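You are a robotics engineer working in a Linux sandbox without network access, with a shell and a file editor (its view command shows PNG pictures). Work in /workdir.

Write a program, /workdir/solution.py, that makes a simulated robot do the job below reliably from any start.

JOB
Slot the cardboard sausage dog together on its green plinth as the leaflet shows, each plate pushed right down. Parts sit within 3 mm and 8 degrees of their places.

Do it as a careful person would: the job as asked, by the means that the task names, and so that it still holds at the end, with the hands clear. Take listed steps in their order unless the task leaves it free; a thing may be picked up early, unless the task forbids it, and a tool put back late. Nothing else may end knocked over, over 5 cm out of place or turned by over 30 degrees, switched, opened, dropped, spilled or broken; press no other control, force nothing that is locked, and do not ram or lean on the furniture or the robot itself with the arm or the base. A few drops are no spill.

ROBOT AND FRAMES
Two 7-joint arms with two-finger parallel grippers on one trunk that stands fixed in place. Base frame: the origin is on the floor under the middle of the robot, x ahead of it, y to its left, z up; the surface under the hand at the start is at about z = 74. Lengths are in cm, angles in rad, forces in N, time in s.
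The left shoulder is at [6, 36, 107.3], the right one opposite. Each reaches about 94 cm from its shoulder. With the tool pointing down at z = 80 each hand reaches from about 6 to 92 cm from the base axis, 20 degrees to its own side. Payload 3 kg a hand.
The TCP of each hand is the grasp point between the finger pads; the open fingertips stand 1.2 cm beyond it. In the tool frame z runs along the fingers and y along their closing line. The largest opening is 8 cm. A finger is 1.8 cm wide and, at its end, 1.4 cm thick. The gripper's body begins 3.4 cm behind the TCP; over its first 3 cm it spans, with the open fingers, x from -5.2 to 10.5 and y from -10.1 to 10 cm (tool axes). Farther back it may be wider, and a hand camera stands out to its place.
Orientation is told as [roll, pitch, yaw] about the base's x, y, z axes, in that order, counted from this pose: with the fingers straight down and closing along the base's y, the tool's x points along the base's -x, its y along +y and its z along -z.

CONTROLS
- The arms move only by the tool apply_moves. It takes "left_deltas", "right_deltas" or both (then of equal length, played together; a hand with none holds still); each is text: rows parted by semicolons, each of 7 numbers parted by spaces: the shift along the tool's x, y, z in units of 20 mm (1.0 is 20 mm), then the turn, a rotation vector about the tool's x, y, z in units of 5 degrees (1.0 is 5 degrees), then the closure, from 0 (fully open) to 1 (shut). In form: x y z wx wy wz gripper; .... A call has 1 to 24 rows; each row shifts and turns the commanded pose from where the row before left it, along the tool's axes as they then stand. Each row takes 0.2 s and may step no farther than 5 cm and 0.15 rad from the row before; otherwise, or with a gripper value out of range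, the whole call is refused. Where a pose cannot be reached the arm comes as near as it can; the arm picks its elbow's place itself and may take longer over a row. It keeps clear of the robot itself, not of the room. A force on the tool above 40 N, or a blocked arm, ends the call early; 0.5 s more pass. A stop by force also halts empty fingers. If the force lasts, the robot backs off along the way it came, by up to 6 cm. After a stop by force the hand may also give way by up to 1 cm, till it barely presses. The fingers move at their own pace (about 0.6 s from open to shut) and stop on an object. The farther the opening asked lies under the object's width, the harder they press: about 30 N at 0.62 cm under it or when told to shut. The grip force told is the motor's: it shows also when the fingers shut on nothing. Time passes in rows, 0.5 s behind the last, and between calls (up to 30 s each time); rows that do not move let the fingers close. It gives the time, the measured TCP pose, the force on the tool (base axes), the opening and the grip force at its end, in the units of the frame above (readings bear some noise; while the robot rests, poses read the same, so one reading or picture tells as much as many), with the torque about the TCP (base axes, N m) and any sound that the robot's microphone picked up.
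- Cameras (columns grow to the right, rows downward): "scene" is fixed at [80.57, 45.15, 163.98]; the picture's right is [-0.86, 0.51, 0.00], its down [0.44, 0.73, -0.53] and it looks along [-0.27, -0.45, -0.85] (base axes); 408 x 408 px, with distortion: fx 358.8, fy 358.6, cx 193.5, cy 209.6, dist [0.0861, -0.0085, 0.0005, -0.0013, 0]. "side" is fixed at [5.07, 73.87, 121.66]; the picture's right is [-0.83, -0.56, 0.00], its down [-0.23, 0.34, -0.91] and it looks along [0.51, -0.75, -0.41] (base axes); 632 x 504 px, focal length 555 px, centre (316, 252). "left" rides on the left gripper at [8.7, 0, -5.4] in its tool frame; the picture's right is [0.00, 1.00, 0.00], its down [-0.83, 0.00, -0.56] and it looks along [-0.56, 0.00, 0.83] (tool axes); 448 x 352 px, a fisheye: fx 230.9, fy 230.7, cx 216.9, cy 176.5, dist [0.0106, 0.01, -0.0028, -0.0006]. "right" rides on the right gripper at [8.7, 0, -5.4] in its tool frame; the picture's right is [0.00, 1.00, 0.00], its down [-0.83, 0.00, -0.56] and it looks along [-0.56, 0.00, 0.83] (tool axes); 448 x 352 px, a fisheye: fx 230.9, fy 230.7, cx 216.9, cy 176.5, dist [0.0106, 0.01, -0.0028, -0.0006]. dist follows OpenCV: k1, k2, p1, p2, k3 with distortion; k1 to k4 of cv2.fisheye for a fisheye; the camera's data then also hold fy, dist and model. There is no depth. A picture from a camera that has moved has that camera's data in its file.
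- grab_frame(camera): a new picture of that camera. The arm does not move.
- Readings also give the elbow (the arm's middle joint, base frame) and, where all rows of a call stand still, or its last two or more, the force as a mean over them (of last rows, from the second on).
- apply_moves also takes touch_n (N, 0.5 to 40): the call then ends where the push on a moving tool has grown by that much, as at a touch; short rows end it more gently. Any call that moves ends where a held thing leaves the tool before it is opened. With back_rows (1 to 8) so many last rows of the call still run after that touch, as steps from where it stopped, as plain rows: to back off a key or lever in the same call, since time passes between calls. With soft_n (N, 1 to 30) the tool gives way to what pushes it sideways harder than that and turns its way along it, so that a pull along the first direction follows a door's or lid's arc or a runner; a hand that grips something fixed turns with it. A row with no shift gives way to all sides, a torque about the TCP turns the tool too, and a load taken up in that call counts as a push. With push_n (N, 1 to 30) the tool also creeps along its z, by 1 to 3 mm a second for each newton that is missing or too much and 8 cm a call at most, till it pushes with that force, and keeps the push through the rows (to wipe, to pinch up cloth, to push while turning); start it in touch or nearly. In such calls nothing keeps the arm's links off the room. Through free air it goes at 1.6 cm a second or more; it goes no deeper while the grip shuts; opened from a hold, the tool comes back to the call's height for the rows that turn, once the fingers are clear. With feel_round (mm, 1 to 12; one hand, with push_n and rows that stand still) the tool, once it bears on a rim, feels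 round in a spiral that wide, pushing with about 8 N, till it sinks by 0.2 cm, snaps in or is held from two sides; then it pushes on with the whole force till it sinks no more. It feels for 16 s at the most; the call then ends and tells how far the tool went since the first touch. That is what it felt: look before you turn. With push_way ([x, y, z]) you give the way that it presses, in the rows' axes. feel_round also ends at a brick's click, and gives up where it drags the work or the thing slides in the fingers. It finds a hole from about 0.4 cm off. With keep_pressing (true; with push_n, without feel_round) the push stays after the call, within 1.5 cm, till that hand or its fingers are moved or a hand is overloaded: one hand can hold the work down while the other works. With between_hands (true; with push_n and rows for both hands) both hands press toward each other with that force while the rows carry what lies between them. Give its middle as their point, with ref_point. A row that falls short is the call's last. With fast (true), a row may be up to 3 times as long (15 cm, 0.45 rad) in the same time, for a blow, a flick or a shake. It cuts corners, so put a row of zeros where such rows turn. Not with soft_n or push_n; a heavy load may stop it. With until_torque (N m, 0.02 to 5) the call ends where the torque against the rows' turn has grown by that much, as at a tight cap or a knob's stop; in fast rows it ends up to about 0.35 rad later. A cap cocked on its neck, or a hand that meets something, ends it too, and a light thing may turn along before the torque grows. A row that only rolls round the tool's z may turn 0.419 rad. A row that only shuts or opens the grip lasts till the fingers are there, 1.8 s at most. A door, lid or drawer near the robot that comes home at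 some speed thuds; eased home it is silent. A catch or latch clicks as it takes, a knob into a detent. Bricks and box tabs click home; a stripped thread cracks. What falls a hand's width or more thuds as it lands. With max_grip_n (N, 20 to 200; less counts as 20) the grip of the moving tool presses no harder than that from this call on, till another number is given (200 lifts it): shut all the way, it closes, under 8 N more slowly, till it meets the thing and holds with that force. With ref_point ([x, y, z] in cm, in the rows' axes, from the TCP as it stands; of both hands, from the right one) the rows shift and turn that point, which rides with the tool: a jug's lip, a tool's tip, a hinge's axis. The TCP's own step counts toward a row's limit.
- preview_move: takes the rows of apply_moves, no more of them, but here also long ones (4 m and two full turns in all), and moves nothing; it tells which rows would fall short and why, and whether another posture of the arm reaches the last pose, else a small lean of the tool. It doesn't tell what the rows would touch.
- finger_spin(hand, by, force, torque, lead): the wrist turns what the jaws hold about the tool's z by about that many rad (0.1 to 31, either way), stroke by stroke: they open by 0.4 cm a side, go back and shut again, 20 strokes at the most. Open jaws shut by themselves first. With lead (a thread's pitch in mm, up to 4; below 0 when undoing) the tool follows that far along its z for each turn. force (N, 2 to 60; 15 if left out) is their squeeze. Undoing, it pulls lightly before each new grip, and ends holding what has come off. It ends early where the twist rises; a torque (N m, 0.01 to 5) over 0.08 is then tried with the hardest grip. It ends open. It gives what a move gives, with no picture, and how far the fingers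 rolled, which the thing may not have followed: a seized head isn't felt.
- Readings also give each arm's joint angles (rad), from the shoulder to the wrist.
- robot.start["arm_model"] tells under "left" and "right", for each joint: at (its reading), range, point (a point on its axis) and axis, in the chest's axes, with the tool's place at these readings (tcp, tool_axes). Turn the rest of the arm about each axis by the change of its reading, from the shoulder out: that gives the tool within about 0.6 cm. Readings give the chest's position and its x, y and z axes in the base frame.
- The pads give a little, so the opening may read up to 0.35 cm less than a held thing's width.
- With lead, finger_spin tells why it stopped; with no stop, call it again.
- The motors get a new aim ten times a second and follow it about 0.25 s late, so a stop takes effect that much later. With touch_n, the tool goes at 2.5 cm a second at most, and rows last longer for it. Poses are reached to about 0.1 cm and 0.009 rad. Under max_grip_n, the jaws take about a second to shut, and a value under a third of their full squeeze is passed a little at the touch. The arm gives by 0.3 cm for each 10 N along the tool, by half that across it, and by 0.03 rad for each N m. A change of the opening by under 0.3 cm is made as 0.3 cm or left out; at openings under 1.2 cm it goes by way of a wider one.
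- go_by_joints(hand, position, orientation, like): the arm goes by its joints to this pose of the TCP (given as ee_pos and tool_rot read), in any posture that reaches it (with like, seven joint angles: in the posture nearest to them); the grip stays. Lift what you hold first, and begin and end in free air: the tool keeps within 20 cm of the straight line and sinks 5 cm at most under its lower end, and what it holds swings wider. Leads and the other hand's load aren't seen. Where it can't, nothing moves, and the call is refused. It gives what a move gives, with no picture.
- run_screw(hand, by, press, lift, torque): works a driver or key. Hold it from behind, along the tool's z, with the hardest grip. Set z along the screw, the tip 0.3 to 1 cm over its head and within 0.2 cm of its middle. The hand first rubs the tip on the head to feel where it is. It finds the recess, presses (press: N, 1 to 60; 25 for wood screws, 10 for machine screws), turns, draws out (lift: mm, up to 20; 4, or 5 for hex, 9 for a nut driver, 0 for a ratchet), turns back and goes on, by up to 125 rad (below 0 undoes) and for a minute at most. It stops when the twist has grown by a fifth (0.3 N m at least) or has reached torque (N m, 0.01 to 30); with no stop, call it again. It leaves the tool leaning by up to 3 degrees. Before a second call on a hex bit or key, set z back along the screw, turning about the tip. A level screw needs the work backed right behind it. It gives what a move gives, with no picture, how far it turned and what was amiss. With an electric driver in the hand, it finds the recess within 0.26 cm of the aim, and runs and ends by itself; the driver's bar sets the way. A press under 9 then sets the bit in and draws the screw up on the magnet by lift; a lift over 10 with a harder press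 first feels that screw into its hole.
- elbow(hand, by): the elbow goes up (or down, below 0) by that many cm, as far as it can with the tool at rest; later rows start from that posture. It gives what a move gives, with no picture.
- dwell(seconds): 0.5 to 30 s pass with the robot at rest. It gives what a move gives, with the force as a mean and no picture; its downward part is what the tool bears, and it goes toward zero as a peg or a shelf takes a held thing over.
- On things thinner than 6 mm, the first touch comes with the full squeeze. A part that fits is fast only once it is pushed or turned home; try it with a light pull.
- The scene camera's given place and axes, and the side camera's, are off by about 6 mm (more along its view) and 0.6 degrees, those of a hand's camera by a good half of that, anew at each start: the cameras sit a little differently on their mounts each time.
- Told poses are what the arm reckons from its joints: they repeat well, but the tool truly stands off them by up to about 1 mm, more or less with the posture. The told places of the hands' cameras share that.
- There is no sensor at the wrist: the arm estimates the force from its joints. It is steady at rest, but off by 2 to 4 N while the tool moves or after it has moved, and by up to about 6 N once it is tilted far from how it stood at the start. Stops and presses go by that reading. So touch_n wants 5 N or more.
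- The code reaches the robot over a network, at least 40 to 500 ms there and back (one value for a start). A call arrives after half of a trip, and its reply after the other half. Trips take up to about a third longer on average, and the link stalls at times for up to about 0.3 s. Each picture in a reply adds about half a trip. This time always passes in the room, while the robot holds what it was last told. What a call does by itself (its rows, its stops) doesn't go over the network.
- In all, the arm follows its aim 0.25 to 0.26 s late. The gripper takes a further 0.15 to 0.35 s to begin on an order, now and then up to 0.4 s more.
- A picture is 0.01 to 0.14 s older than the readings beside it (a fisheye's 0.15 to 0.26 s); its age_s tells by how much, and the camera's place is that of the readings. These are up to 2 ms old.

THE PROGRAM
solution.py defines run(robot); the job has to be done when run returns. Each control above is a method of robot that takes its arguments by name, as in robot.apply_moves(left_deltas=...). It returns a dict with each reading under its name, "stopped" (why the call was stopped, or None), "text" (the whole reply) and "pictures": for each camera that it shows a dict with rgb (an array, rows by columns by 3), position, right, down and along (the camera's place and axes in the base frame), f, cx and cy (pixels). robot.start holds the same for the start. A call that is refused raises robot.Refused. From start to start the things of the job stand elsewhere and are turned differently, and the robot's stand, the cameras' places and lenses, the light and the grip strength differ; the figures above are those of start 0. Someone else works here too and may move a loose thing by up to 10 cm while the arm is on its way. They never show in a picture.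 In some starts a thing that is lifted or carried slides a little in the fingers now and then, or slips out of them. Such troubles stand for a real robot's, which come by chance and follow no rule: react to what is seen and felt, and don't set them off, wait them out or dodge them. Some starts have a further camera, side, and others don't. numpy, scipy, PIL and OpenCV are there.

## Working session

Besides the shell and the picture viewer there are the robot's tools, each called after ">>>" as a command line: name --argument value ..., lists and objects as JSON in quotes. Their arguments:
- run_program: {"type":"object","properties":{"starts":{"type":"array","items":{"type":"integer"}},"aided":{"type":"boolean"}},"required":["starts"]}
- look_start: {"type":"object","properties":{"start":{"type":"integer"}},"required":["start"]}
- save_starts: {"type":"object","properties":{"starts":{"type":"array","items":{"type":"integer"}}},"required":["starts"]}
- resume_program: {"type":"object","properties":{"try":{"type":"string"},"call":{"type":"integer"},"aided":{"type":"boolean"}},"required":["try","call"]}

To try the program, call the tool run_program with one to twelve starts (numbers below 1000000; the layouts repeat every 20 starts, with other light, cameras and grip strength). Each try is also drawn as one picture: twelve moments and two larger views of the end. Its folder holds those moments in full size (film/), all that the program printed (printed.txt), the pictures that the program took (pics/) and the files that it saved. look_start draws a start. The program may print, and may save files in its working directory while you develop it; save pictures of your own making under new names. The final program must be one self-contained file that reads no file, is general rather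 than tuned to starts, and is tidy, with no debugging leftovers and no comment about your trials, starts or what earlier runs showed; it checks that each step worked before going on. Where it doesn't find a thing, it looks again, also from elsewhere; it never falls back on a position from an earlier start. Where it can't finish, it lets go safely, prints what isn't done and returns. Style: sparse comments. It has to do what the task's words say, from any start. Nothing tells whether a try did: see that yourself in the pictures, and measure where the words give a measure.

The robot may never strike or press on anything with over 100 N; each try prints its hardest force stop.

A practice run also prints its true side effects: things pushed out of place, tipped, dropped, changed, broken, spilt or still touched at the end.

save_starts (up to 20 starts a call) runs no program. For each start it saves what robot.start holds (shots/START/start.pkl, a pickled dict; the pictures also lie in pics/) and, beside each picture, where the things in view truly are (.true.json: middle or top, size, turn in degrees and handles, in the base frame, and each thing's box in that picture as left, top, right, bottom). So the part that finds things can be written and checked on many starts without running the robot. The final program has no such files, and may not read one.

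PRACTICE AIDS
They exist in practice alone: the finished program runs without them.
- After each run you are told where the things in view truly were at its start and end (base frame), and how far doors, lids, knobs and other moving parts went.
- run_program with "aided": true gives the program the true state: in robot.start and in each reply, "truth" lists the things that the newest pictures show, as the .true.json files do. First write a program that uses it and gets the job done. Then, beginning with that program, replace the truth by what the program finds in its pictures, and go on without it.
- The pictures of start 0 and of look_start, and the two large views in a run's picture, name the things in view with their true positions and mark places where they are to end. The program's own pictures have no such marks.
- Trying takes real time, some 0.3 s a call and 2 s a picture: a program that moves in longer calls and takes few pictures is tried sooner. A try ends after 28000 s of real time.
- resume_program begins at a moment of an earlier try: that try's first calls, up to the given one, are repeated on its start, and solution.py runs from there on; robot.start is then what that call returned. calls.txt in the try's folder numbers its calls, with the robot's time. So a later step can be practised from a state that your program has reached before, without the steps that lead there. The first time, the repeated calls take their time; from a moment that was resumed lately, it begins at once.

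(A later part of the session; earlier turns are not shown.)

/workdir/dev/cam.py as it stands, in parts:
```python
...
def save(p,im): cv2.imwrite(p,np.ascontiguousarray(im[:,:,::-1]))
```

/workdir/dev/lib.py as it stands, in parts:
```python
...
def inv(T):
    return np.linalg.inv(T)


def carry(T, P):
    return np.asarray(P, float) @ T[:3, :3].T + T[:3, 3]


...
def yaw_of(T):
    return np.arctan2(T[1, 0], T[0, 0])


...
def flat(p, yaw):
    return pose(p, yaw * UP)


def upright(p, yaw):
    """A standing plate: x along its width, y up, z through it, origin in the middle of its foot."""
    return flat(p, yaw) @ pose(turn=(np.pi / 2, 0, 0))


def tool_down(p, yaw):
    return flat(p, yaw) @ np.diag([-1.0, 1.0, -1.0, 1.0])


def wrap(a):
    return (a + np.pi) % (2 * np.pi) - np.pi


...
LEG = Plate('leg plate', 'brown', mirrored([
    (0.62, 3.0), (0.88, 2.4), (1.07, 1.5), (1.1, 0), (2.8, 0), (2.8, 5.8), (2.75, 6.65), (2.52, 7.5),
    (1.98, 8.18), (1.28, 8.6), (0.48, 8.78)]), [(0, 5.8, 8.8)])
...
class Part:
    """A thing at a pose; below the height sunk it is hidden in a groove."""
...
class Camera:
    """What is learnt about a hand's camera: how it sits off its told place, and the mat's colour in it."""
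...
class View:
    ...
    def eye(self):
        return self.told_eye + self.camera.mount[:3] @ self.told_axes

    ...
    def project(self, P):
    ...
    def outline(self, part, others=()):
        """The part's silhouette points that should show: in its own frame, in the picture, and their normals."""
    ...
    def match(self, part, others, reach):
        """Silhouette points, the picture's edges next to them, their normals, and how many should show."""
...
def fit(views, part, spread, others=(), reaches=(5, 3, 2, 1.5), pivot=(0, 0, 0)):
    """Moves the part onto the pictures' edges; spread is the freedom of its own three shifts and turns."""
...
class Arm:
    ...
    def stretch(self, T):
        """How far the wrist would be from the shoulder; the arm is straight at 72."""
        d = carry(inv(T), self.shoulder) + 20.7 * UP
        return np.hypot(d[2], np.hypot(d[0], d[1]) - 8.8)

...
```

>>> run_program --starts '[0]' --aided true

```text
start 0: the program ran to its end; ended at 133 s after 101 calls; force stops 0; side effects: none; picture: runs/010_start0/film.png
truly, at the start (base frame, cm): green plinth middle [64.2, 1.5, 75.3], turned -90.0 degrees; body plate middle [49.2, 3.5, 79.8], turned -90.0 degrees; leg plate middle [69.6, 36.9, 79.4], turned -90.0 degrees; leg plate middle [69.9, -21.1, 79.4], turned -90.0 degrees; red rib middle [62.3, 28.1, 78.2], turned -90.0 degrees; yellow rib middle [54.9, 28.0, 77.9], turned -90.0 degrees; red rib middle [62.5, -29.9, 78.2], turned -90.0 degrees; yellow rib middle [55.1, -30.0, 77.9], turned -90.0 degrees; blue rib middle [47.7, -21.2, 77.7], turned -90.0 degrees; yellow rib middle [47.7, -30.0, 77.9], turned -90.0 degrees; blue rib middle [55.1, -21.2, 77.7], turned -90.0 degrees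; green collar middle [62.2, 36.9, 78.4], turned -90.0 degrees; head plate middle [69.7, 28.1, 77.7], turned -90.0 degrees; muzzle plate middle [47.5, 28.0, 77.0], turned -90.0 degrees; nose plate middle [47.4, 36.8, 76.5], turned -90.0 degrees; ear plate middle [54.8, 36.8, 78.2], turned -90.0 degrees
truly, at the end (base frame, cm): green plinth middle [64.2, 1.5, 75.3], turned -90.0 degrees; body plate middle [49.2, 3.5, 79.8], turned -90.0 degrees; leg plate middle [69.3, 37.1, 79.4], turned -89.0 degrees; leg plate middle [69.9, -21.1, 79.4], turned -90.0 degrees; red rib middle [62.2, 28.1, 78.2], turned -88.0 degrees; yellow rib middle [54.8, 27.9, 77.9], turned -88.0 degrees; red rib middle [62.5, -29.9, 78.2], turned -90.0 degrees; yellow rib middle [55.1, -30.0, 77.9], turned -90.0 degrees; blue rib middle [47.7, -21.2, 77.7], turned -90.0 degrees; yellow rib middle [47.7, -30.0, 77.9], turned -90.0 degrees; blue rib middle [55.1, -21.2, 77.7], turned -90.0 degrees; green collar middle [61.9, 36.9, 78.4], turned -88.0 degrees; head plate middle [69.4, 28.3, 77.7], turned -88.0 degrees; muzzle plate middle [47.4, 27.7, 77.0], turned -88.0 degrees; nose plate middle [47.1, 36.4, 76.5], turned -88.0 degrees; ear plate middle [54.5, 36.7, 78.2], turned -88.0 degrees
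(2.5, 0, 2) before [('leg ', [69.6, 36.9], -90.0, 0, 75.0)] grip [2.4 0.8 0.8] [-0.05, 0.36, -0.06]
    lifted [1.7 0.6 0.8] [0.07, 0.28, 0.06] [('leg ', [69.5, 36.9], -88.0, 0, 76.7), ('head', [69.8, 28.3], -88.0, 0, 75.0)]
(-2.5, 0, 2) before [('leg ', [69.5, 37.0], -88.0, 0, 75.0)] grip [1.9 1.2 2.6] [-0.23, 0.27, 0.3]
    lifted [-0.8  1.   1.3] [0.07, 0.01, 0.19] [('leg ', [69.5, 37.0], -91.0, 0, 77.0), ('head', [69.6, 28.2], -90.0, 0, 75.0)]
(2.5, 0.22, 2) before [('leg ', [69.5, 37.0], -90.0, 0, 75.0)] grip [-1.1 -1.   3.4] [0.06, 0.47, -0.03]
    lifted [ 0.5 -0.3  1.5] [0.03, 0.15, 0.09] [('leg ', [69.7, 37.0], -87.0, 0, 77.0), ('head', [69.9, 28.3], -88.0, 0, 75.0)]
(-2.5, -0.22, 2) before [('leg ', [69.6, 37.0], -87.0, 0, 75.0)] grip [ 1.2 -0.5  3.6] [-0.05, 0.05, 0.21]
    lifted [-0.6  1.7  1.7] [-0.05, -0.01, 0.04] [('leg ', [69.4, 37.0], -89.0, 0, 77.0), ('head', [69.6, 28.1], -89.0, 0, 75.0)]
(2.5, -0.22, 2) before [('leg ', [69.4, 37.0], -89.0, 0, 75.0)] grip [1.8 0.  1.8] [0.06, 0.24, -0.07]
    lifted [ 0.1 -0.9  1.8] [0.07, 0.05, 0.18] [('leg ', [69.2, 37.1], -87.0, 1, 77.0), ('head', [69.5, 28.3], -87.0, 0, 75.0)]
(-2.5, 0.22, 2) before [('leg ', [69.1, 37.1], -87.0, 0, 75.0)] grip [0.1 1.1 1.1] [0.12, 0.36, 0.52]
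    lifted [ 1.7 -0.1  1. ] [0.13, 0.27, 0.12] [('leg ', [69.3, 37.1], -90.0, 0, 77.0), ('head', [69.5, 28.1], -89.0, 0, 75.0)]
(2.5, 0, 0) before [('leg ', [69.3, 37.0], -89.0, 0, 75.0)] grip [0.1 0.7 1.4] [0.09, 0.09, -0.11]
    lifted [-0.9  0.  -0.5] [0.18, 0.27, -0.11] [('leg ', [69.2, 37.1], -87.0, 0, 77.0), ('head', [69.2, 28.2], -88.0, 7, 76.9)]
(-2.5, 0, 0) before [('leg ', [69.3, 37.1], -87.0, 0, 75.0)] grip [0.9 1.  1.7] [-0.04, 0.07, 0.4]
    lifted [ 1.  -0.1 -1.7] [-0.14, 0.15, 0.32] [('leg ', [69.3, 37.0], -89.0, 0, 77.0), ('head', [69.2, 28.2], -88.0, 10, 76.9)]
```

```bash
cd /workdir && head -4 runs/010_start0/printed.txt
```

```text
(2.5, 0, 2) before [('leg ', [69.6, 36.9], -90.0, 0, 75.0)] grip [2.4 0.8 0.8] [-0.05, 0.36, -0.06]
    lifted [1.7 0.6 0.8] [0.07, 0.28, 0.06] [('leg ', [69.5, 36.9], -88.0, 0, 76.7), ('head', [69.8, 28.3], -88.0, 0, 75.0)]
(-2.5, 0, 2) before [('leg ', [69.5, 37.0], -88.0, 0, 75.0)] grip [1.9 1.2 2.6] [-0.23, 0.27, 0.3]
    lifted [-0.8  1.   1.3] [0.07, 0.01, 0.19] [('leg ', [69.5, 37.0], -91.0, 0, 77.0), ('head', [69.6, 28.2], -90.0, 0, 75.0)]
```

```bash
cd /workdir && cat runs/007_start0/pics/044_left.json | head -c 900; echo; cat > dev/off.py <<'EOF'
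import json,sys,glob,os,pickle
sys.path.insert(0,'/workdir/dev')
from lib import *
from PIL import Image
np.set_printoptions(precision=3,suppress=True,linewidth=200)
def load(path,cam,opening):
    j=json.load(open(path+'.json')); j['rgb']=np.array(Image.open(path+'.png').convert('RGB'))
    A=np.array([j['right'],j['down'],j['along']]); s=np.arctan2(.56,.83)
    s=np.radians(34)
    L=np.array([[0,1,0],[-np.cos(s),0,-np.sin(s)],[-np.sin(s),0,np.cos(s)]])
    T=np.eye(4); T[:3,:3]=A.T@L; T[:3,3]=np.array(j['position'])-T[:3,:3]@(8.7,0,-5.4)
    return View(j,cam,T,opening)
def overlay(v,parts,others=(),S=4,box=None,extra=None,margin=15,reach=2):
    im=cv2.resize(np.clip(v.rgb*1.4,0,255).astype(np.uint8),None,fx=S,fy=S,interpolation=cv2.INTER_CUBIC); al=[]
    for p in parts:
        P,uv,n=v.outline(p,others); al.append(uv)
        for q in uv: cv2.circle(im,tuple(((q+.5)*S-.5).round().astype(int).tolist()),1,(255,255,255),-1)
        m=v.match(p,others,reach)
        for q in m[1]: cv2.circle(im,tuple(((q+.5)*S-.5).round().astype(int).tolist()),1,(255,0,255),-1)
    if extra is not None:
        al.append(extra)
        for q in extra: cv2.circle(im,tuple(((q+.5)*S-.5).round().astype(int).tolist()),1,(0,255,255),-1)
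    if box is None:
        a=np.vstack(al); box=(*np.maximum(a.min(0)-margin,0).astype(int),*(a.max(0)+margin).astype(int))
    return im[box[1]*S:box[3]*S,box[0]*S:box[2]*S]
def sheet(ims,path='/tmp/a.png',width=1500):
    x=y=h=0; pos=[]
    for m in ims:
        if x and x+m.shape[1]>width: x=0;y+=h+4;h=0
        pos.append((x,y)); x+=m.shape[1]+4; h=max(h,m.shape[0])
    W=np.zeros((y+h,max(p[0]+m.shape[1] for p,m in zip(pos,ims)),3),np.uint8)
    for (x,y),m in zip(pos,ims): W[y:y+m.shape[0],x:x+m.shape[1]]=m
    Image.fromarray(W).save(path)
EOF
cat > /tmp/o.py <<'EOF'
import sys; sys.path.insert(0,'/workdir/dev')
from off import *
st=pickle.load(open('runs/007_start0/state.pkl','rb'))
L,R=Camera(),Camera(); L.mount,R.mount=st[4:6]
d='runs/007_start0/pics/'
ims=[]
for cam,names,p,yaw in ((L,('044_left','046_left'),(69.82,36.83,75),np.pi/2),(R,('073_right','076_right'),(69.87,-21.1,75),-np.pi/2)):
    vs=[load(d+n,cam,2) for n in names]
    print(vs[0].tool, vs[1].tool[:3,3])
    part=Part(LEG,upright(p,yaw),1.2)
    print(fit(vs,part,(0.3, 0.15, 0.3, 0.03, 0.03, 0.005),pivot=(0,1,0)),part.p,yaw_of(part.T))
    ims+=[overlay(v,[part],S=5) for v in vs]
sheet(ims)
EOF
python3 /tmp/o.py
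```

```text
{"position": [58.32, 36.44, 91.37], "right": [-0.0351, 0.9994, 0.0003], "down": [0.8258, 0.0288, 0.5634], "along": [0.563, 0.0201, -0.8263], "f": 230.9, "cx": 216.9, "cy": 176.5, "fy": 230.7, "dist": [0.0106, 0.01, -0.0028, -0.0006], "model": "fisheye", "age_s": 0.219}
[[-0.999 -0.035  0.005 67.042]
 [-0.035  0.999  0.001 36.749]
 [-0.005  0.    -1.    86.013]
 [ 0.     0.     0.     1.   ]] [69.777 36.754 86.036]
0.5942492012779552 [69.433 36.817 75.105] 1.512496077492539
[[ -1.     -0.008   0.003  67.056]
 [ -0.008   1.     -0.003 -21.032]
 [ -0.003  -0.003  -1.     86.225]
 [  0.      0.      0.      1.   ]] [ 69.737 -20.971  86.211]
0.8227848101265823 [ 69.646 -21.08   75.266] -1.5670292393737015
```

View /tmp/a.png

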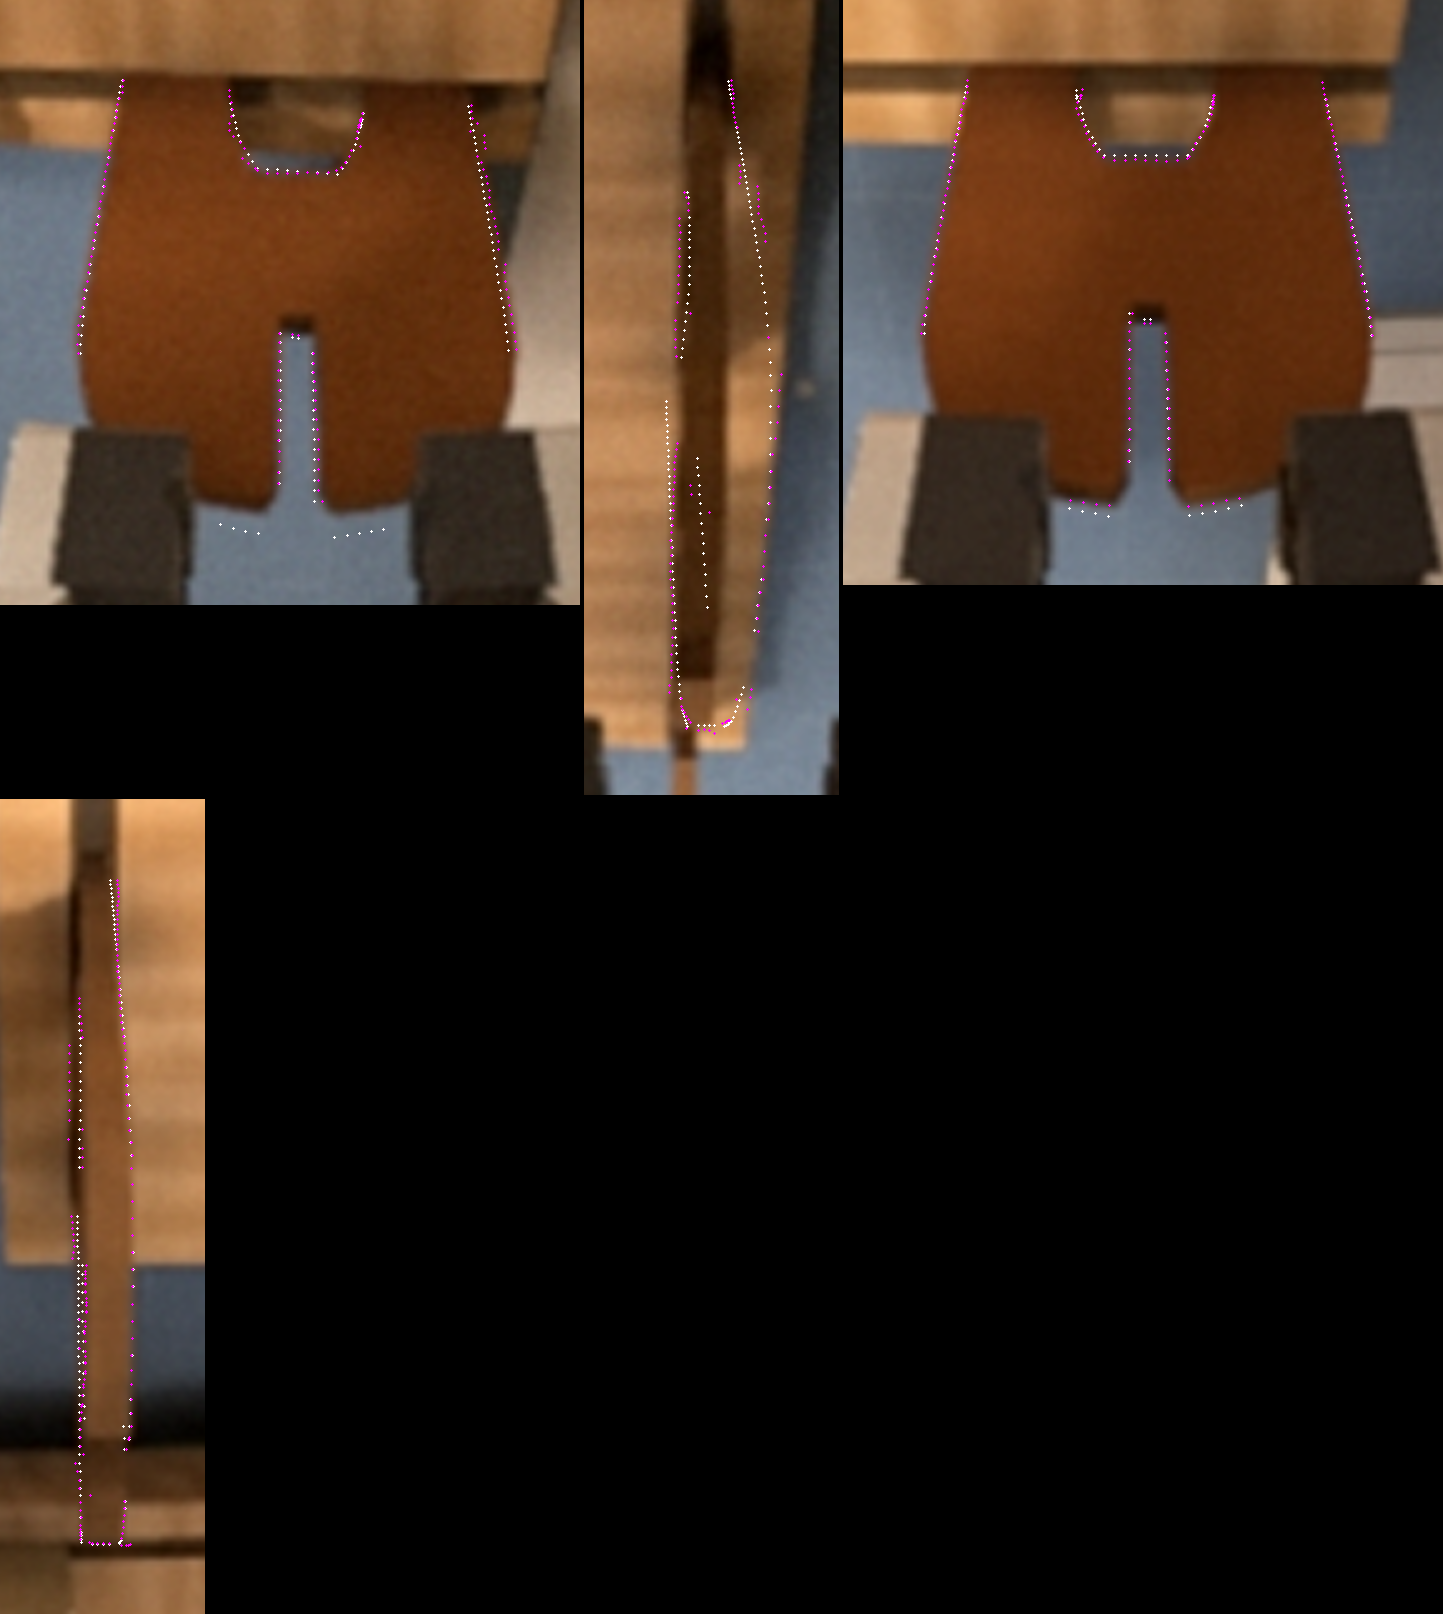

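```bash
cd /workdir && cat > /tmp/o.py <<'EOF'
import sys; sys.path.insert(0,'/workdir/dev')
from off import *
st=pickle.load(open('runs/007_start0/state.pkl','rb'))
L,R=Camera(),Camera(); L.mount,R.mount=st[4:6]
d='runs/007_start0/pics/'
ims=[]
for cam,n,o in ((L,'019_left',8),(L,'021_left',0),(R,'037_right',8),(R,'040_right',0)):
    v=load(d+n,cam,o)
    P=[(x,s*(o/2+y),z) for s in(1,-1) for x in (.9,-.9) for y in (0,.7,1.4) for z in (.95,-.95)]
    ims.append(overlay(v,[],S=5,extra=v.project(carry(v.tool,P)),margin=25))
sheet(ims,width=1900)
EOF
python3 /tmp/o.py
```

```text
(no output)
```

View /tmp/a.png

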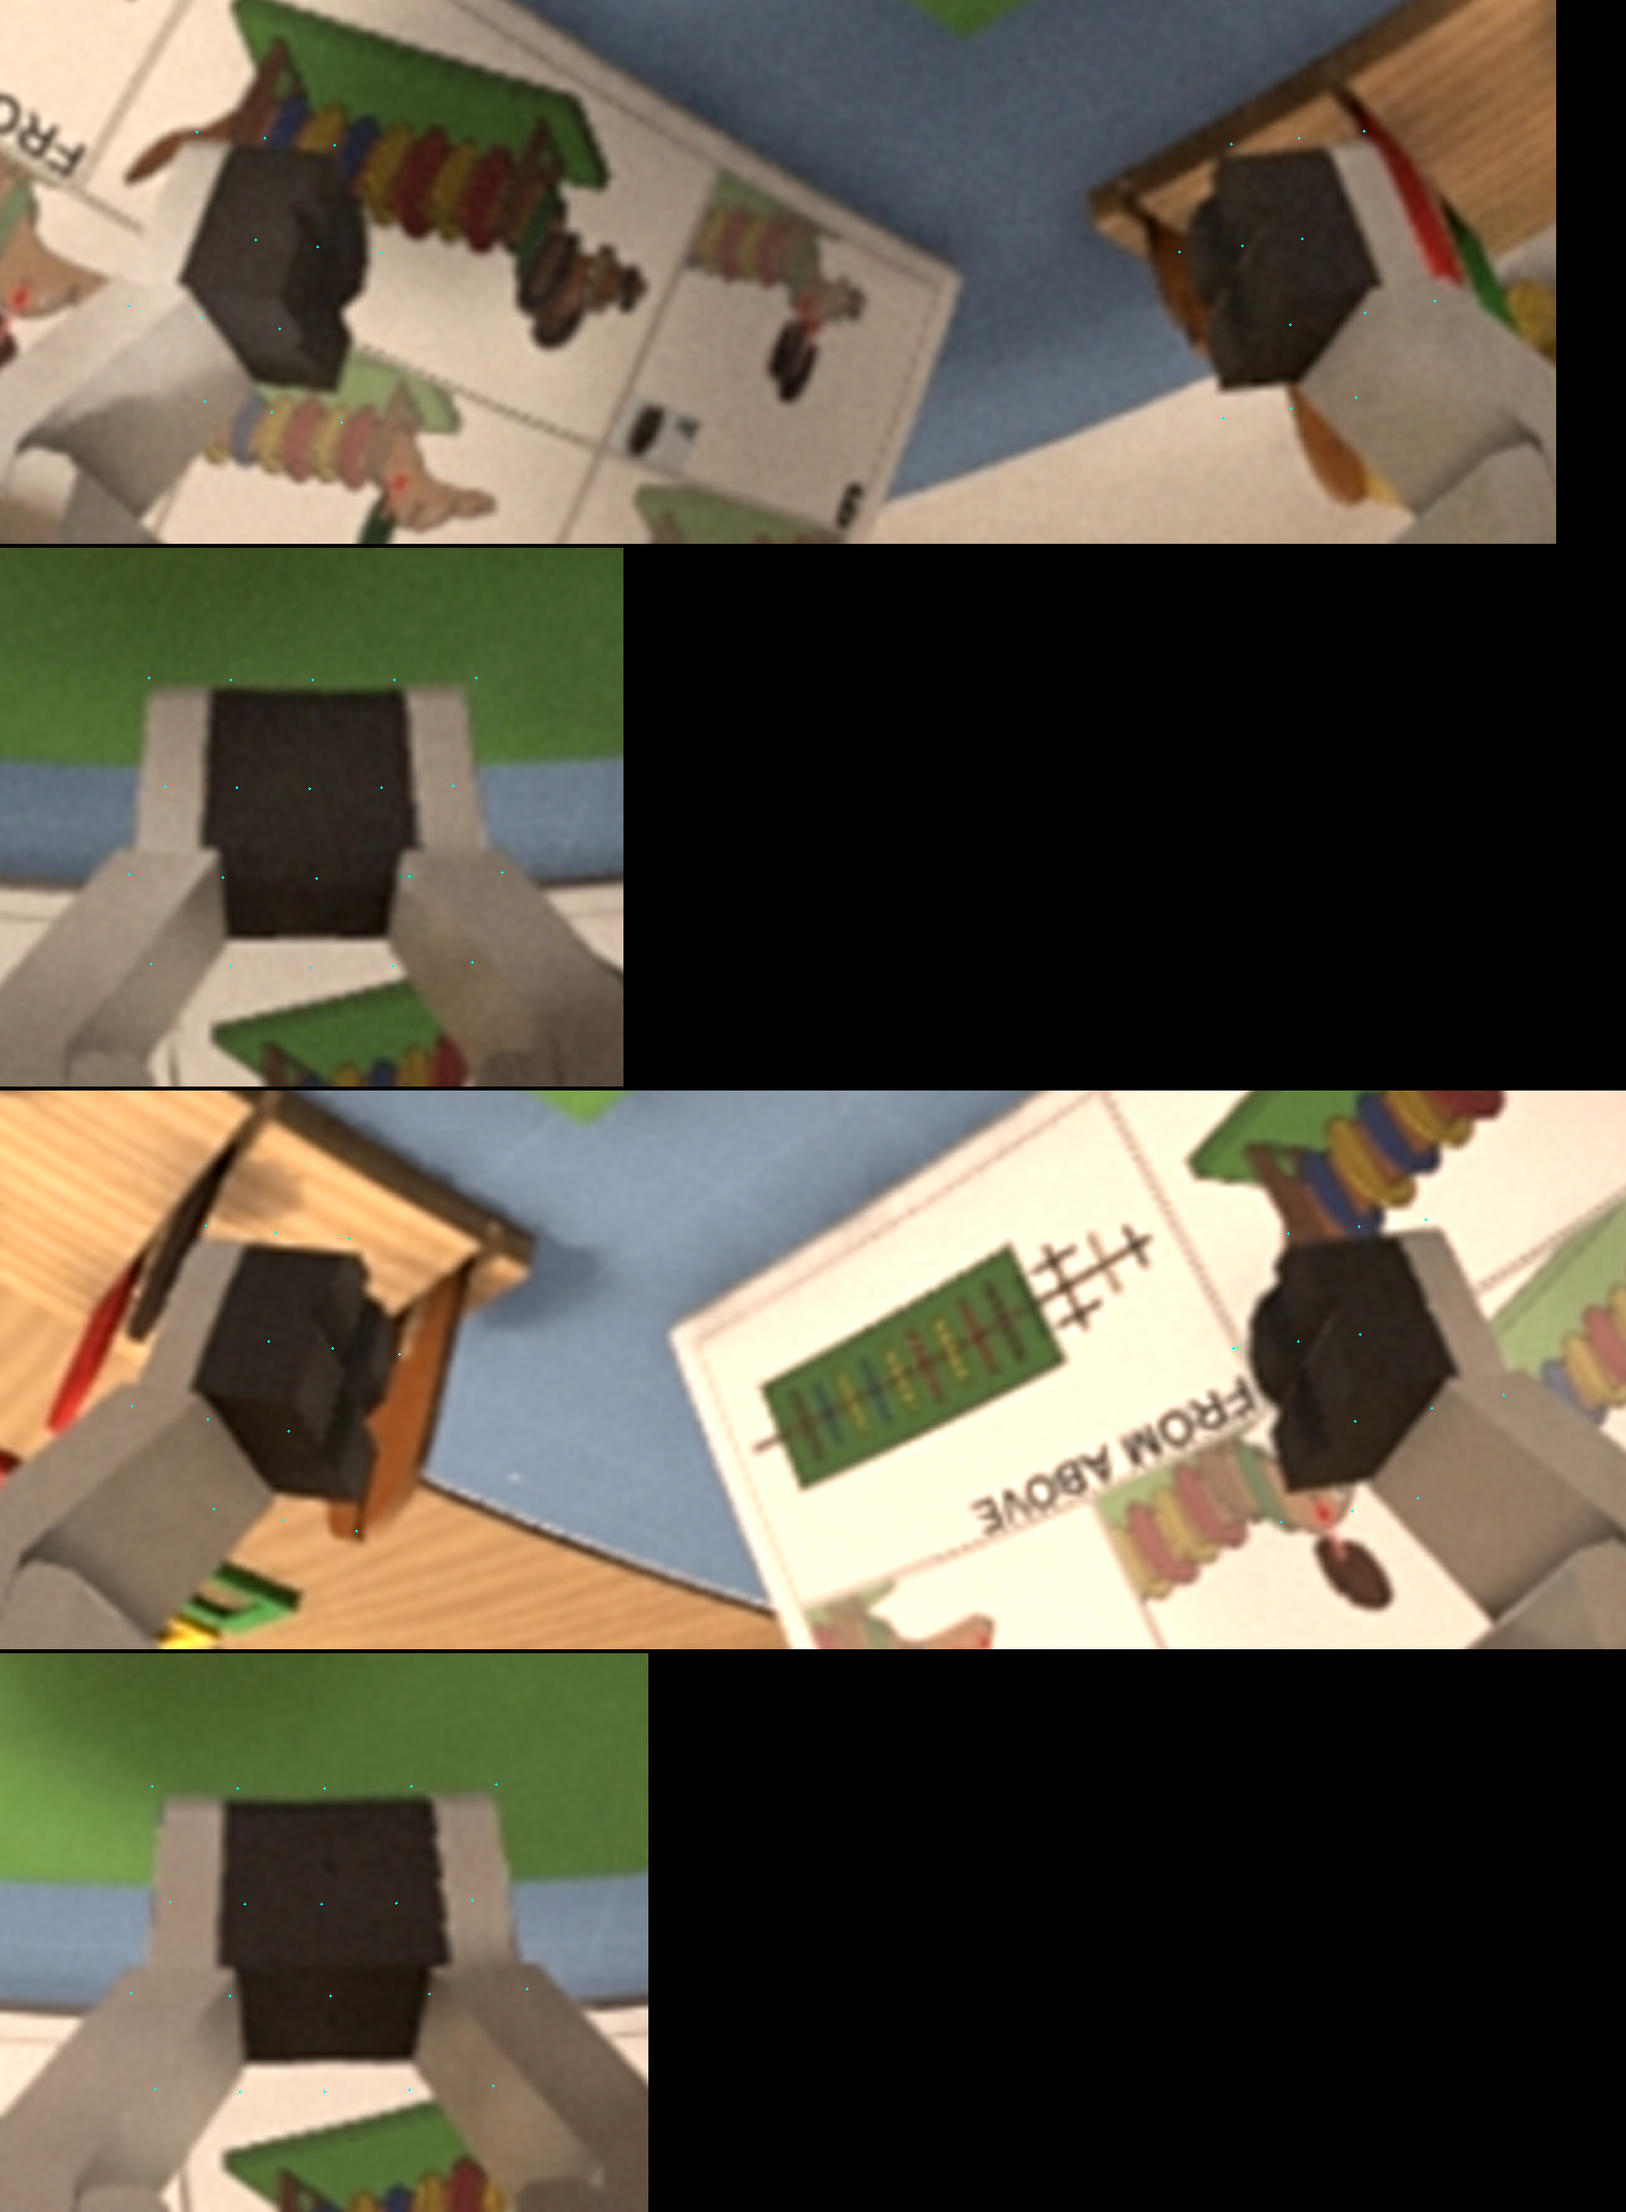

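```bash
cd /workdir && cat > /tmp/o.py <<'EOF'
import sys; sys.path.insert(0,'/workdir/dev')
from off import *
class Rb: pass
for s in range(20):
    r=Rb(); r.start=st=pickle.load(open(f'shots/{s}/start.pkl','rb'))
    L,R=Arm(r,'left'),Arm(r,'right')
    if s==0:
        print(st['arm_model']['left']['range'],L.shoulder)
        pic=st['pictures']['left']; print(carry(inv(L.T),pic['position']),np.array([pic[k] for k in('right','down','along')])@L.T[:3,:3])
    ts={}
    for f in glob.glob(f'shots/{s}/pics/*.true.json'):
        j=json.load(open(f)); j=j if isinstance(j,list) else j.get('things',j)
        for t in j: ts[(t['name'],tuple(t['centre']))]=t
    pl=[t for k,t in ts.items() if 'plinth' in k[0]][0]; b=[t for k,t in ts.items() if 'body' in k[0]][0]
    T=flat(pl['centre'],np.radians(pl['yaw']))
    st_=lambda a,x,z: round(a.stretch(tool_down((*carry(T,(x,0,0))[:2],z),0)))
    far=max((t for k,t in ts.items() if 'leg' in k[0] or 'red' in k[0]),key=lambda t:R.stretch(tool_down((*t['centre'][:2],83),0)) if t['centre'][1]<pl['centre'][1] else 0)
    print(s,pl['centre'][:2],pl['yaw'],'body',b['centre'][:2],b['yaw'],'| R: leg',st_(R,9.6,83),'rib7',st_(R,7.2,83),'rib5',st_(R,2.4,83),'rib3',st_(R,-2.4,83),'head',st_(R,-14.8,88),'| L: leg',st_(L,-9.6,83),'rib2',st_(L,-4.8,83),'mid',st_(L,0,83),'rib7',st_(L,7.2,83),'rleg',st_(L,9.6,83),'| Rpick',round(R.stretch(tool_down((*far['centre'][:2],83),0))))
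EOF
python3 /tmp/o.py
```

```text
[[-2.86234, 2.86234], [-1.72788, 1.72788], [-2.86234, 2.86234], [0.10472, 3.03687], [-2.86234, 2.86234], [-0.57596, 3.12414], [-3.64774, 2.07694]] [  6.    36.01 107.29]
[ 8.71  -0.029 -5.227] [[-0.001  1.     0.001]
 [-0.828 -0.    -0.561]
 [-0.561 -0.001  0.828]]
0 [64.2, 1.5] -90.0 body [49.2, 3.5] -90.0 | R: leg 56 rib7 57 rib5 59 rib3 62 head 69 | L: leg 55 rib2 57 mid 59 rib7 63 rleg 64 | Rpick 57
1 [63.2, 3.3] -93.0 body [48.4, 6.3] -93.0 | R: leg 55 rib7 57 rib5 59 rib3 62 head 70 | L: leg 53 rib2 55 mid 57 rib7 61 rleg 62 | Rpick 55
2 [61.1, 8.0] -93.0 body [46.3, 11.0] -93.0 | R: leg 56 rib7 57 rib5 60 rib3 63 head 72 | L: leg 50 rib2 51 mid 53 rib7 56 rleg 58 | Rpick 54
3 [63.6, 6.9] -91.0 body [48.7, 9.4] -91.0 | R: leg 58 rib7 59 rib5 62 rib3 65 head 73 | L: leg 52 rib2 54 mid 56 rib7 59 rleg 61 | Rpick 57
4 [61.5, 7.3] 80.0 body [47.2, 4.4] -91.0 | R: leg 69 rib7 67 rib5 64 rib3 60 head 51 | L: leg 57 rib2 55 mid 54 rib7 52 rleg 52 | Rpick 55
5 [70.6, 5.3] -89.0 body [55.5, 7.1] -89.0 | R: leg 63 rib7 64 rib5 67 rib3 69 head 77 | L: leg 59 rib2 61 mid 63 rib7 66 rleg 68 | Rpick 64
6 [61.0, -4.3] -52.0 body [45.7, 0.4] -88.0 | R: leg 57 rib7 56 rib5 55 rib3 54 head 54 | L: leg 50 rib2 55 mid 59 rib7 66 rleg 69 | Rpick 54
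7 [60.8, 9.3] -92.0 body [45.9, 12.0] -92.0 | R: leg 56 rib7 58 rib5 61 rib3 64 head 73 | L: leg 49 rib2 51 mid 52 rib7 56 rleg 57 | Rpick 55
8 [65.9, -2.9] -92.0 body [50.9, -0.3] -92.0 | R: leg 55 rib7 56 rib5 59 rib3 61 head 68 | L: leg 58 rib2 60 mid 63 rib7 67 rleg 68 | Rpick 57
9 [67.6, 13.9] -87.0 body [52.5, 15.2] -87.0 | R: leg 65 rib7 67 rib5 69 rib3 72 head 80 | L: leg 54 rib2 55 mid 57 rib7 60 rleg 61 | Rpick 65
10 [69.3, -1.3] -103.0 body [52.8, 3.2] -85.0 | R: leg 57 rib7 59 rib5 62 rib3 65 head 74 | L: leg 62 rib2 63 mid 65 rib7 67 rleg 68 | Rpick 63
11 [64.6, 5.9] -99.0 body [51.9, 5.1] -86.0 | R: leg 57 rib7 59 rib5 62 rib3 65 head 74 | L: leg 55 rib2 56 mid 57 rib7 60 rleg 61 | Rpick 62
12 [64.8, 9.7] -80.0 body [51.4, 10.9] -90.0 | R: leg 62 rib7 63 rib5 65 rib3 67 head 74 | L: leg 51 rib2 53 mid 56 rib7 60 rleg 62 | Rpick 61
13 [69.8, 9.3] 106.0 body [53.9, 7.2] -95.0 | R: leg 73 rib7 72 rib5 70 rib3 69 head 66 | L: leg 67 rib2 64 mid 60 rib7 56 rleg 55 | Rpick 60
14 [67.4, 8.5] -87.0 body [51.1, 8.0] -89.0 | R: leg 62 rib7 63 rib5 66 rib3 68 head 76 | L: leg 55 rib2 57 mid 59 rib7 62 rleg 63 | Rpick 60
15 [66.7, 13.8] -90.0 body [51.7, 16.0] -90.0 | R: leg 64 rib7 65 rib5 68 rib3 71 head 80 | L: leg 53 rib2 54 mid 56 rib7 59 rleg 60 | Rpick 63
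16 [63.3, -3.6] -87.0 body [48.2, -2.2] -87.0 | R: leg 53 rib7 54 rib5 56 rib3 58 head 65 | L: leg 56 rib2 58 mid 61 rib7 66 rleg 67 | Rpick 56
17 [59.7, 5.0] -90.0 body [44.7, 7.2] -90.0 | R: leg 54 rib7 55 rib5 57 rib3 60 head 69 | L: leg 49 rib2 51 mid 53 rib7 57 rleg 59 | Rpick 53
18 [71.2, 11.9] -106.0 body [58.1, 11.4] -92.0 | R: leg 65 rib7 67 rib5 70 rib3 74 head 84 | L: leg 61 rib2 61 mid 61 rib7 62 rleg 62 | Rpick 66
19 [62.1, 14.0] -93.0 body [47.2, 16.8] -93.0 | R: leg 60 rib7 62 rib5 65 rib3 68 head 77 | L: leg 49 rib2 50 mid 52 rib7 54 rleg 55 | Rpick 58
```

```bash
cd /workdir && cat > /tmp/o.py <<'EOF'
import sys; sys.path.insert(0,'/workdir/dev')
from off import *
for s in (6,9):
    log=pickle.load(open(f'runs/006_start{s}/log.pkl','rb'))
    print(type(log),len(log), type(log[0]), [type(x) for x in log[0]] if isinstance(log[0],(list,tuple)) else log[0].keys())
    for e in log:
        e=list(e) if not isinstance(e,dict) else list(e.values())
        pic=[x for x in e if isinstance(x,dict)][0]; T=[x for x in e if isinstance(x,np.ndarray) and x.shape==(4,4)][0]
        print([x for x in e if isinstance(x,(str,float))],carry(inv(T),pic['position']))
EOF
python3 /tmp/o.py | cut -c1-150
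```

```text
<class 'tuple'> 2 <class 'list'> [<class 'tuple'>, <class 'tuple'>, <class 'tuple'>, <class 'tuple'>, <class 'tuple'>, <class 'tuple'>, <class 'tuple'Traceback (most recent call last):
  File "/tmp/o.py", line 8, in <module>
    pic=[x for x in e if isinstance(x,dict)][0]; T=[x for x in e if isinstance(x,np.ndarray) and x.shape==(4,4)][0]
        ~~~~~~~~~~~~~~~~~~~~~~~~~~~~~~~~~~~~^^^
IndexError: list index out of range
```

```bash
cd /workdir && cat > /tmp/o.py <<'EOF'
import sys; sys.path.insert(0,'/workdir/dev')
from off import *
for s in (6,):
    log=pickle.load(open(f'runs/006_start{s}/log.pkl','rb'))[0]
    for e in log:
        pic=[x for x in e if isinstance(x,dict)][0]; T=[x for x in e if isinstance(x,np.ndarray) and x.shape==(4,4)][0]
        print([x for x in e if isinstance(x,(str,float))],carry(inv(T),pic['position']))
EOF
python3 /tmp/o.py | cut -c1-150
```

```text
['over', 'left', 8.0] [ 8.67  -0.027 -5.29 ]
['over', 'right', 8.0] [ 8.78   0.037 -5.32 ]
['rack', 'left', 8.0] [ 8.689 -0.02  -5.317]
['rack', 'left', 8.0] [ 8.721 -0.017 -5.273]
['body', 'left', 8.0] [ 8.68  -0.017 -5.27 ]
['cal', 'left', 8.0] [ 8.661 -0.019 -5.253]
['cal', 'left', 8.0] [ 8.676 -0.006 -5.26 ]
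['cal', 'left', 8.0] [ 8.715  0.021 -5.283]
['cal', 'left', 0.0] [ 8.679 -0.023 -5.267]
['rack', 'right', 8.0] [ 8.79   0.028 -5.34 ]
['rack', 'right', 8.0] [ 8.811  0.048 -5.342]
['body', 'right', 8.0] [ 8.81   0.007 -5.35 ]
['cal', 'right', 8.0] [ 8.627  0.139 -5.364]
['cal', 'right', 8.0] [ 8.71   0.14  -5.341]
['cal', 'right', 8.0] [ 8.749 -0.108 -5.334]
['cal', 'right', 0.0] [ 8.791  0.03  -5.342]
```

```bash
cd /workdir && cat > /tmp/o.py <<'EOF'
import sys; sys.path.insert(0,'/workdir/dev')
from off import *
for s in (6,9):
    log=pickle.load(open(f'runs/006_start{s}/log.pkl','rb'))[0]
    for e in log:
        pic=[x for x in e if isinstance(x,dict)][0]; T=[x for x in e if isinstance(x,np.ndarray) and x.shape==(4,4)][0]
        A=np.array([pic[k] for k in('right','down','along')])@T[:3,:3]
        s_=np.radians(34); L=np.array([[0,1,0],[-np.cos(s_),0,-np.sin(s_)],[-np.sin(s_),0,np.cos(s_)]])
        print(e[1][0],round(np.degrees(wrap(yaw_of(T)+np.pi))),np.array(pic['position'])-carry(T,(8.68,0,-5.36)),(Rotation.from_matrix(L.T@A).as_rotvec()*1000).round(1))
EOF
python3 /tmp/o.py | cut -c1-150
```

```text
l 0 [ 0.01  -0.027 -0.07 ] [1.  4.  0.7]
r 0 [-0.1    0.037 -0.04 ] [ 2.2  3.5 -1.6]
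l 0 [-0.009 -0.02  -0.043] [ 1.   2.6 -0.9]
l 0 [-0.041 -0.017 -0.087] [1.2 5.9 0.4]
l 0 [-0.    -0.017 -0.09 ] [0.9 3.9 0.5]
l -90 [-0.019 -0.019 -0.107] [-0.4  3.6  0.2]
l -45 [-0.002 -0.007 -0.1  ] [-0.4  2.9 -1.3]
l 45 [-0.04  -0.01  -0.077] [ 1.4  5.  -3.3]
l 0 [ 0.001 -0.023 -0.093] [1.2 3.5 0.5]
r 0 [-0.11   0.027 -0.02 ] [ 0.7  3.4 -1.3]
r 0 [-0.131  0.047 -0.017] [ 0.6  4.4 -0.8]
r 0 [-0.13   0.007 -0.01 ] [ 1.9  3.1 -1.3]
r 90 [-0.139  0.054  0.004] [-1.8  5.4 -0.6]
r 45 [-0.12   0.078 -0.019] [-0.   3.2 -1. ]
r -45 [-0.125 -0.028 -0.026] [ 1.6  2.1 -0.3]
r 0 [-0.111  0.03  -0.017] [ 1.8  4.5 -1.2]
l 0 [ 0.051 -0.001 -0.083] [0.2 2.4 0.9]
r 0 [ 0.13  -0.069 -0.03 ] [-2.1  3.1 -0.1]
l 0 [ 0.04   0.009 -0.09 ] [0.7 4.  0.8]
l 0 [ 0.039  0.01  -0.077] [-1.7  4.8 -0. ]
l 0 [ 0.05  0.01 -0.11] [-1.4  3.5  0.6]
l -90 [ 0.046 -0.019 -0.087] [0.3 4.3 0.2]
l -45 [ 0.04   0.005 -0.09 ] [-1.4  3.3  0.6]
l 45 [ 0.023  0.048 -0.083] [-0.6  3.4  0.4]
l 0 [ 0.061  0.038 -0.083] [-1.6  2.8 -1.5]
r 0 [ 0.109 -0.1   -0.057] [-1.2  4.1  0.1]
r 0 [ 0.099 -0.06  -0.027] [-0.8  4.2 -0. ]
r 0 [ 0.129 -0.09  -0.067] [-1.3  4.2 -0.4]
r 90 [ 0.097 -0.051 -0.017] [-0.9  2.2 -0. ]
r 45 [ 0.121 -0.071 -0.027] [-0.4  3.   1.2]
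r -45 [ 0.11  -0.09  -0.017] [-1.6  4.9 -0.2]
r 0 [ 0.11  -0.081 -0.05 ] [-2.2  3.3  1.5]
```

```bash
cd /workdir && python3 -c "
from PIL import Image
import glob
fs=sorted(glob.glob('runs/007_start0/film/*.png')); print([Image.open(f).size for f in fs][:2])
ims=[Image.open(fs[i]) for i in (5,6,9)]+[Image.open('start0/pics/000_side.png')]
w,h=ims[0].size
W=Image.new('RGB',(2*max(w,632),2*max(h,504)))
for i,m in enumerate(ims): W.paste(m,(max(w,632)*(i%2),max(h,504)*(i//2)))
W.save('/tmp/a.png')"
```

```text
[(640, 400), (640, 400)]
```

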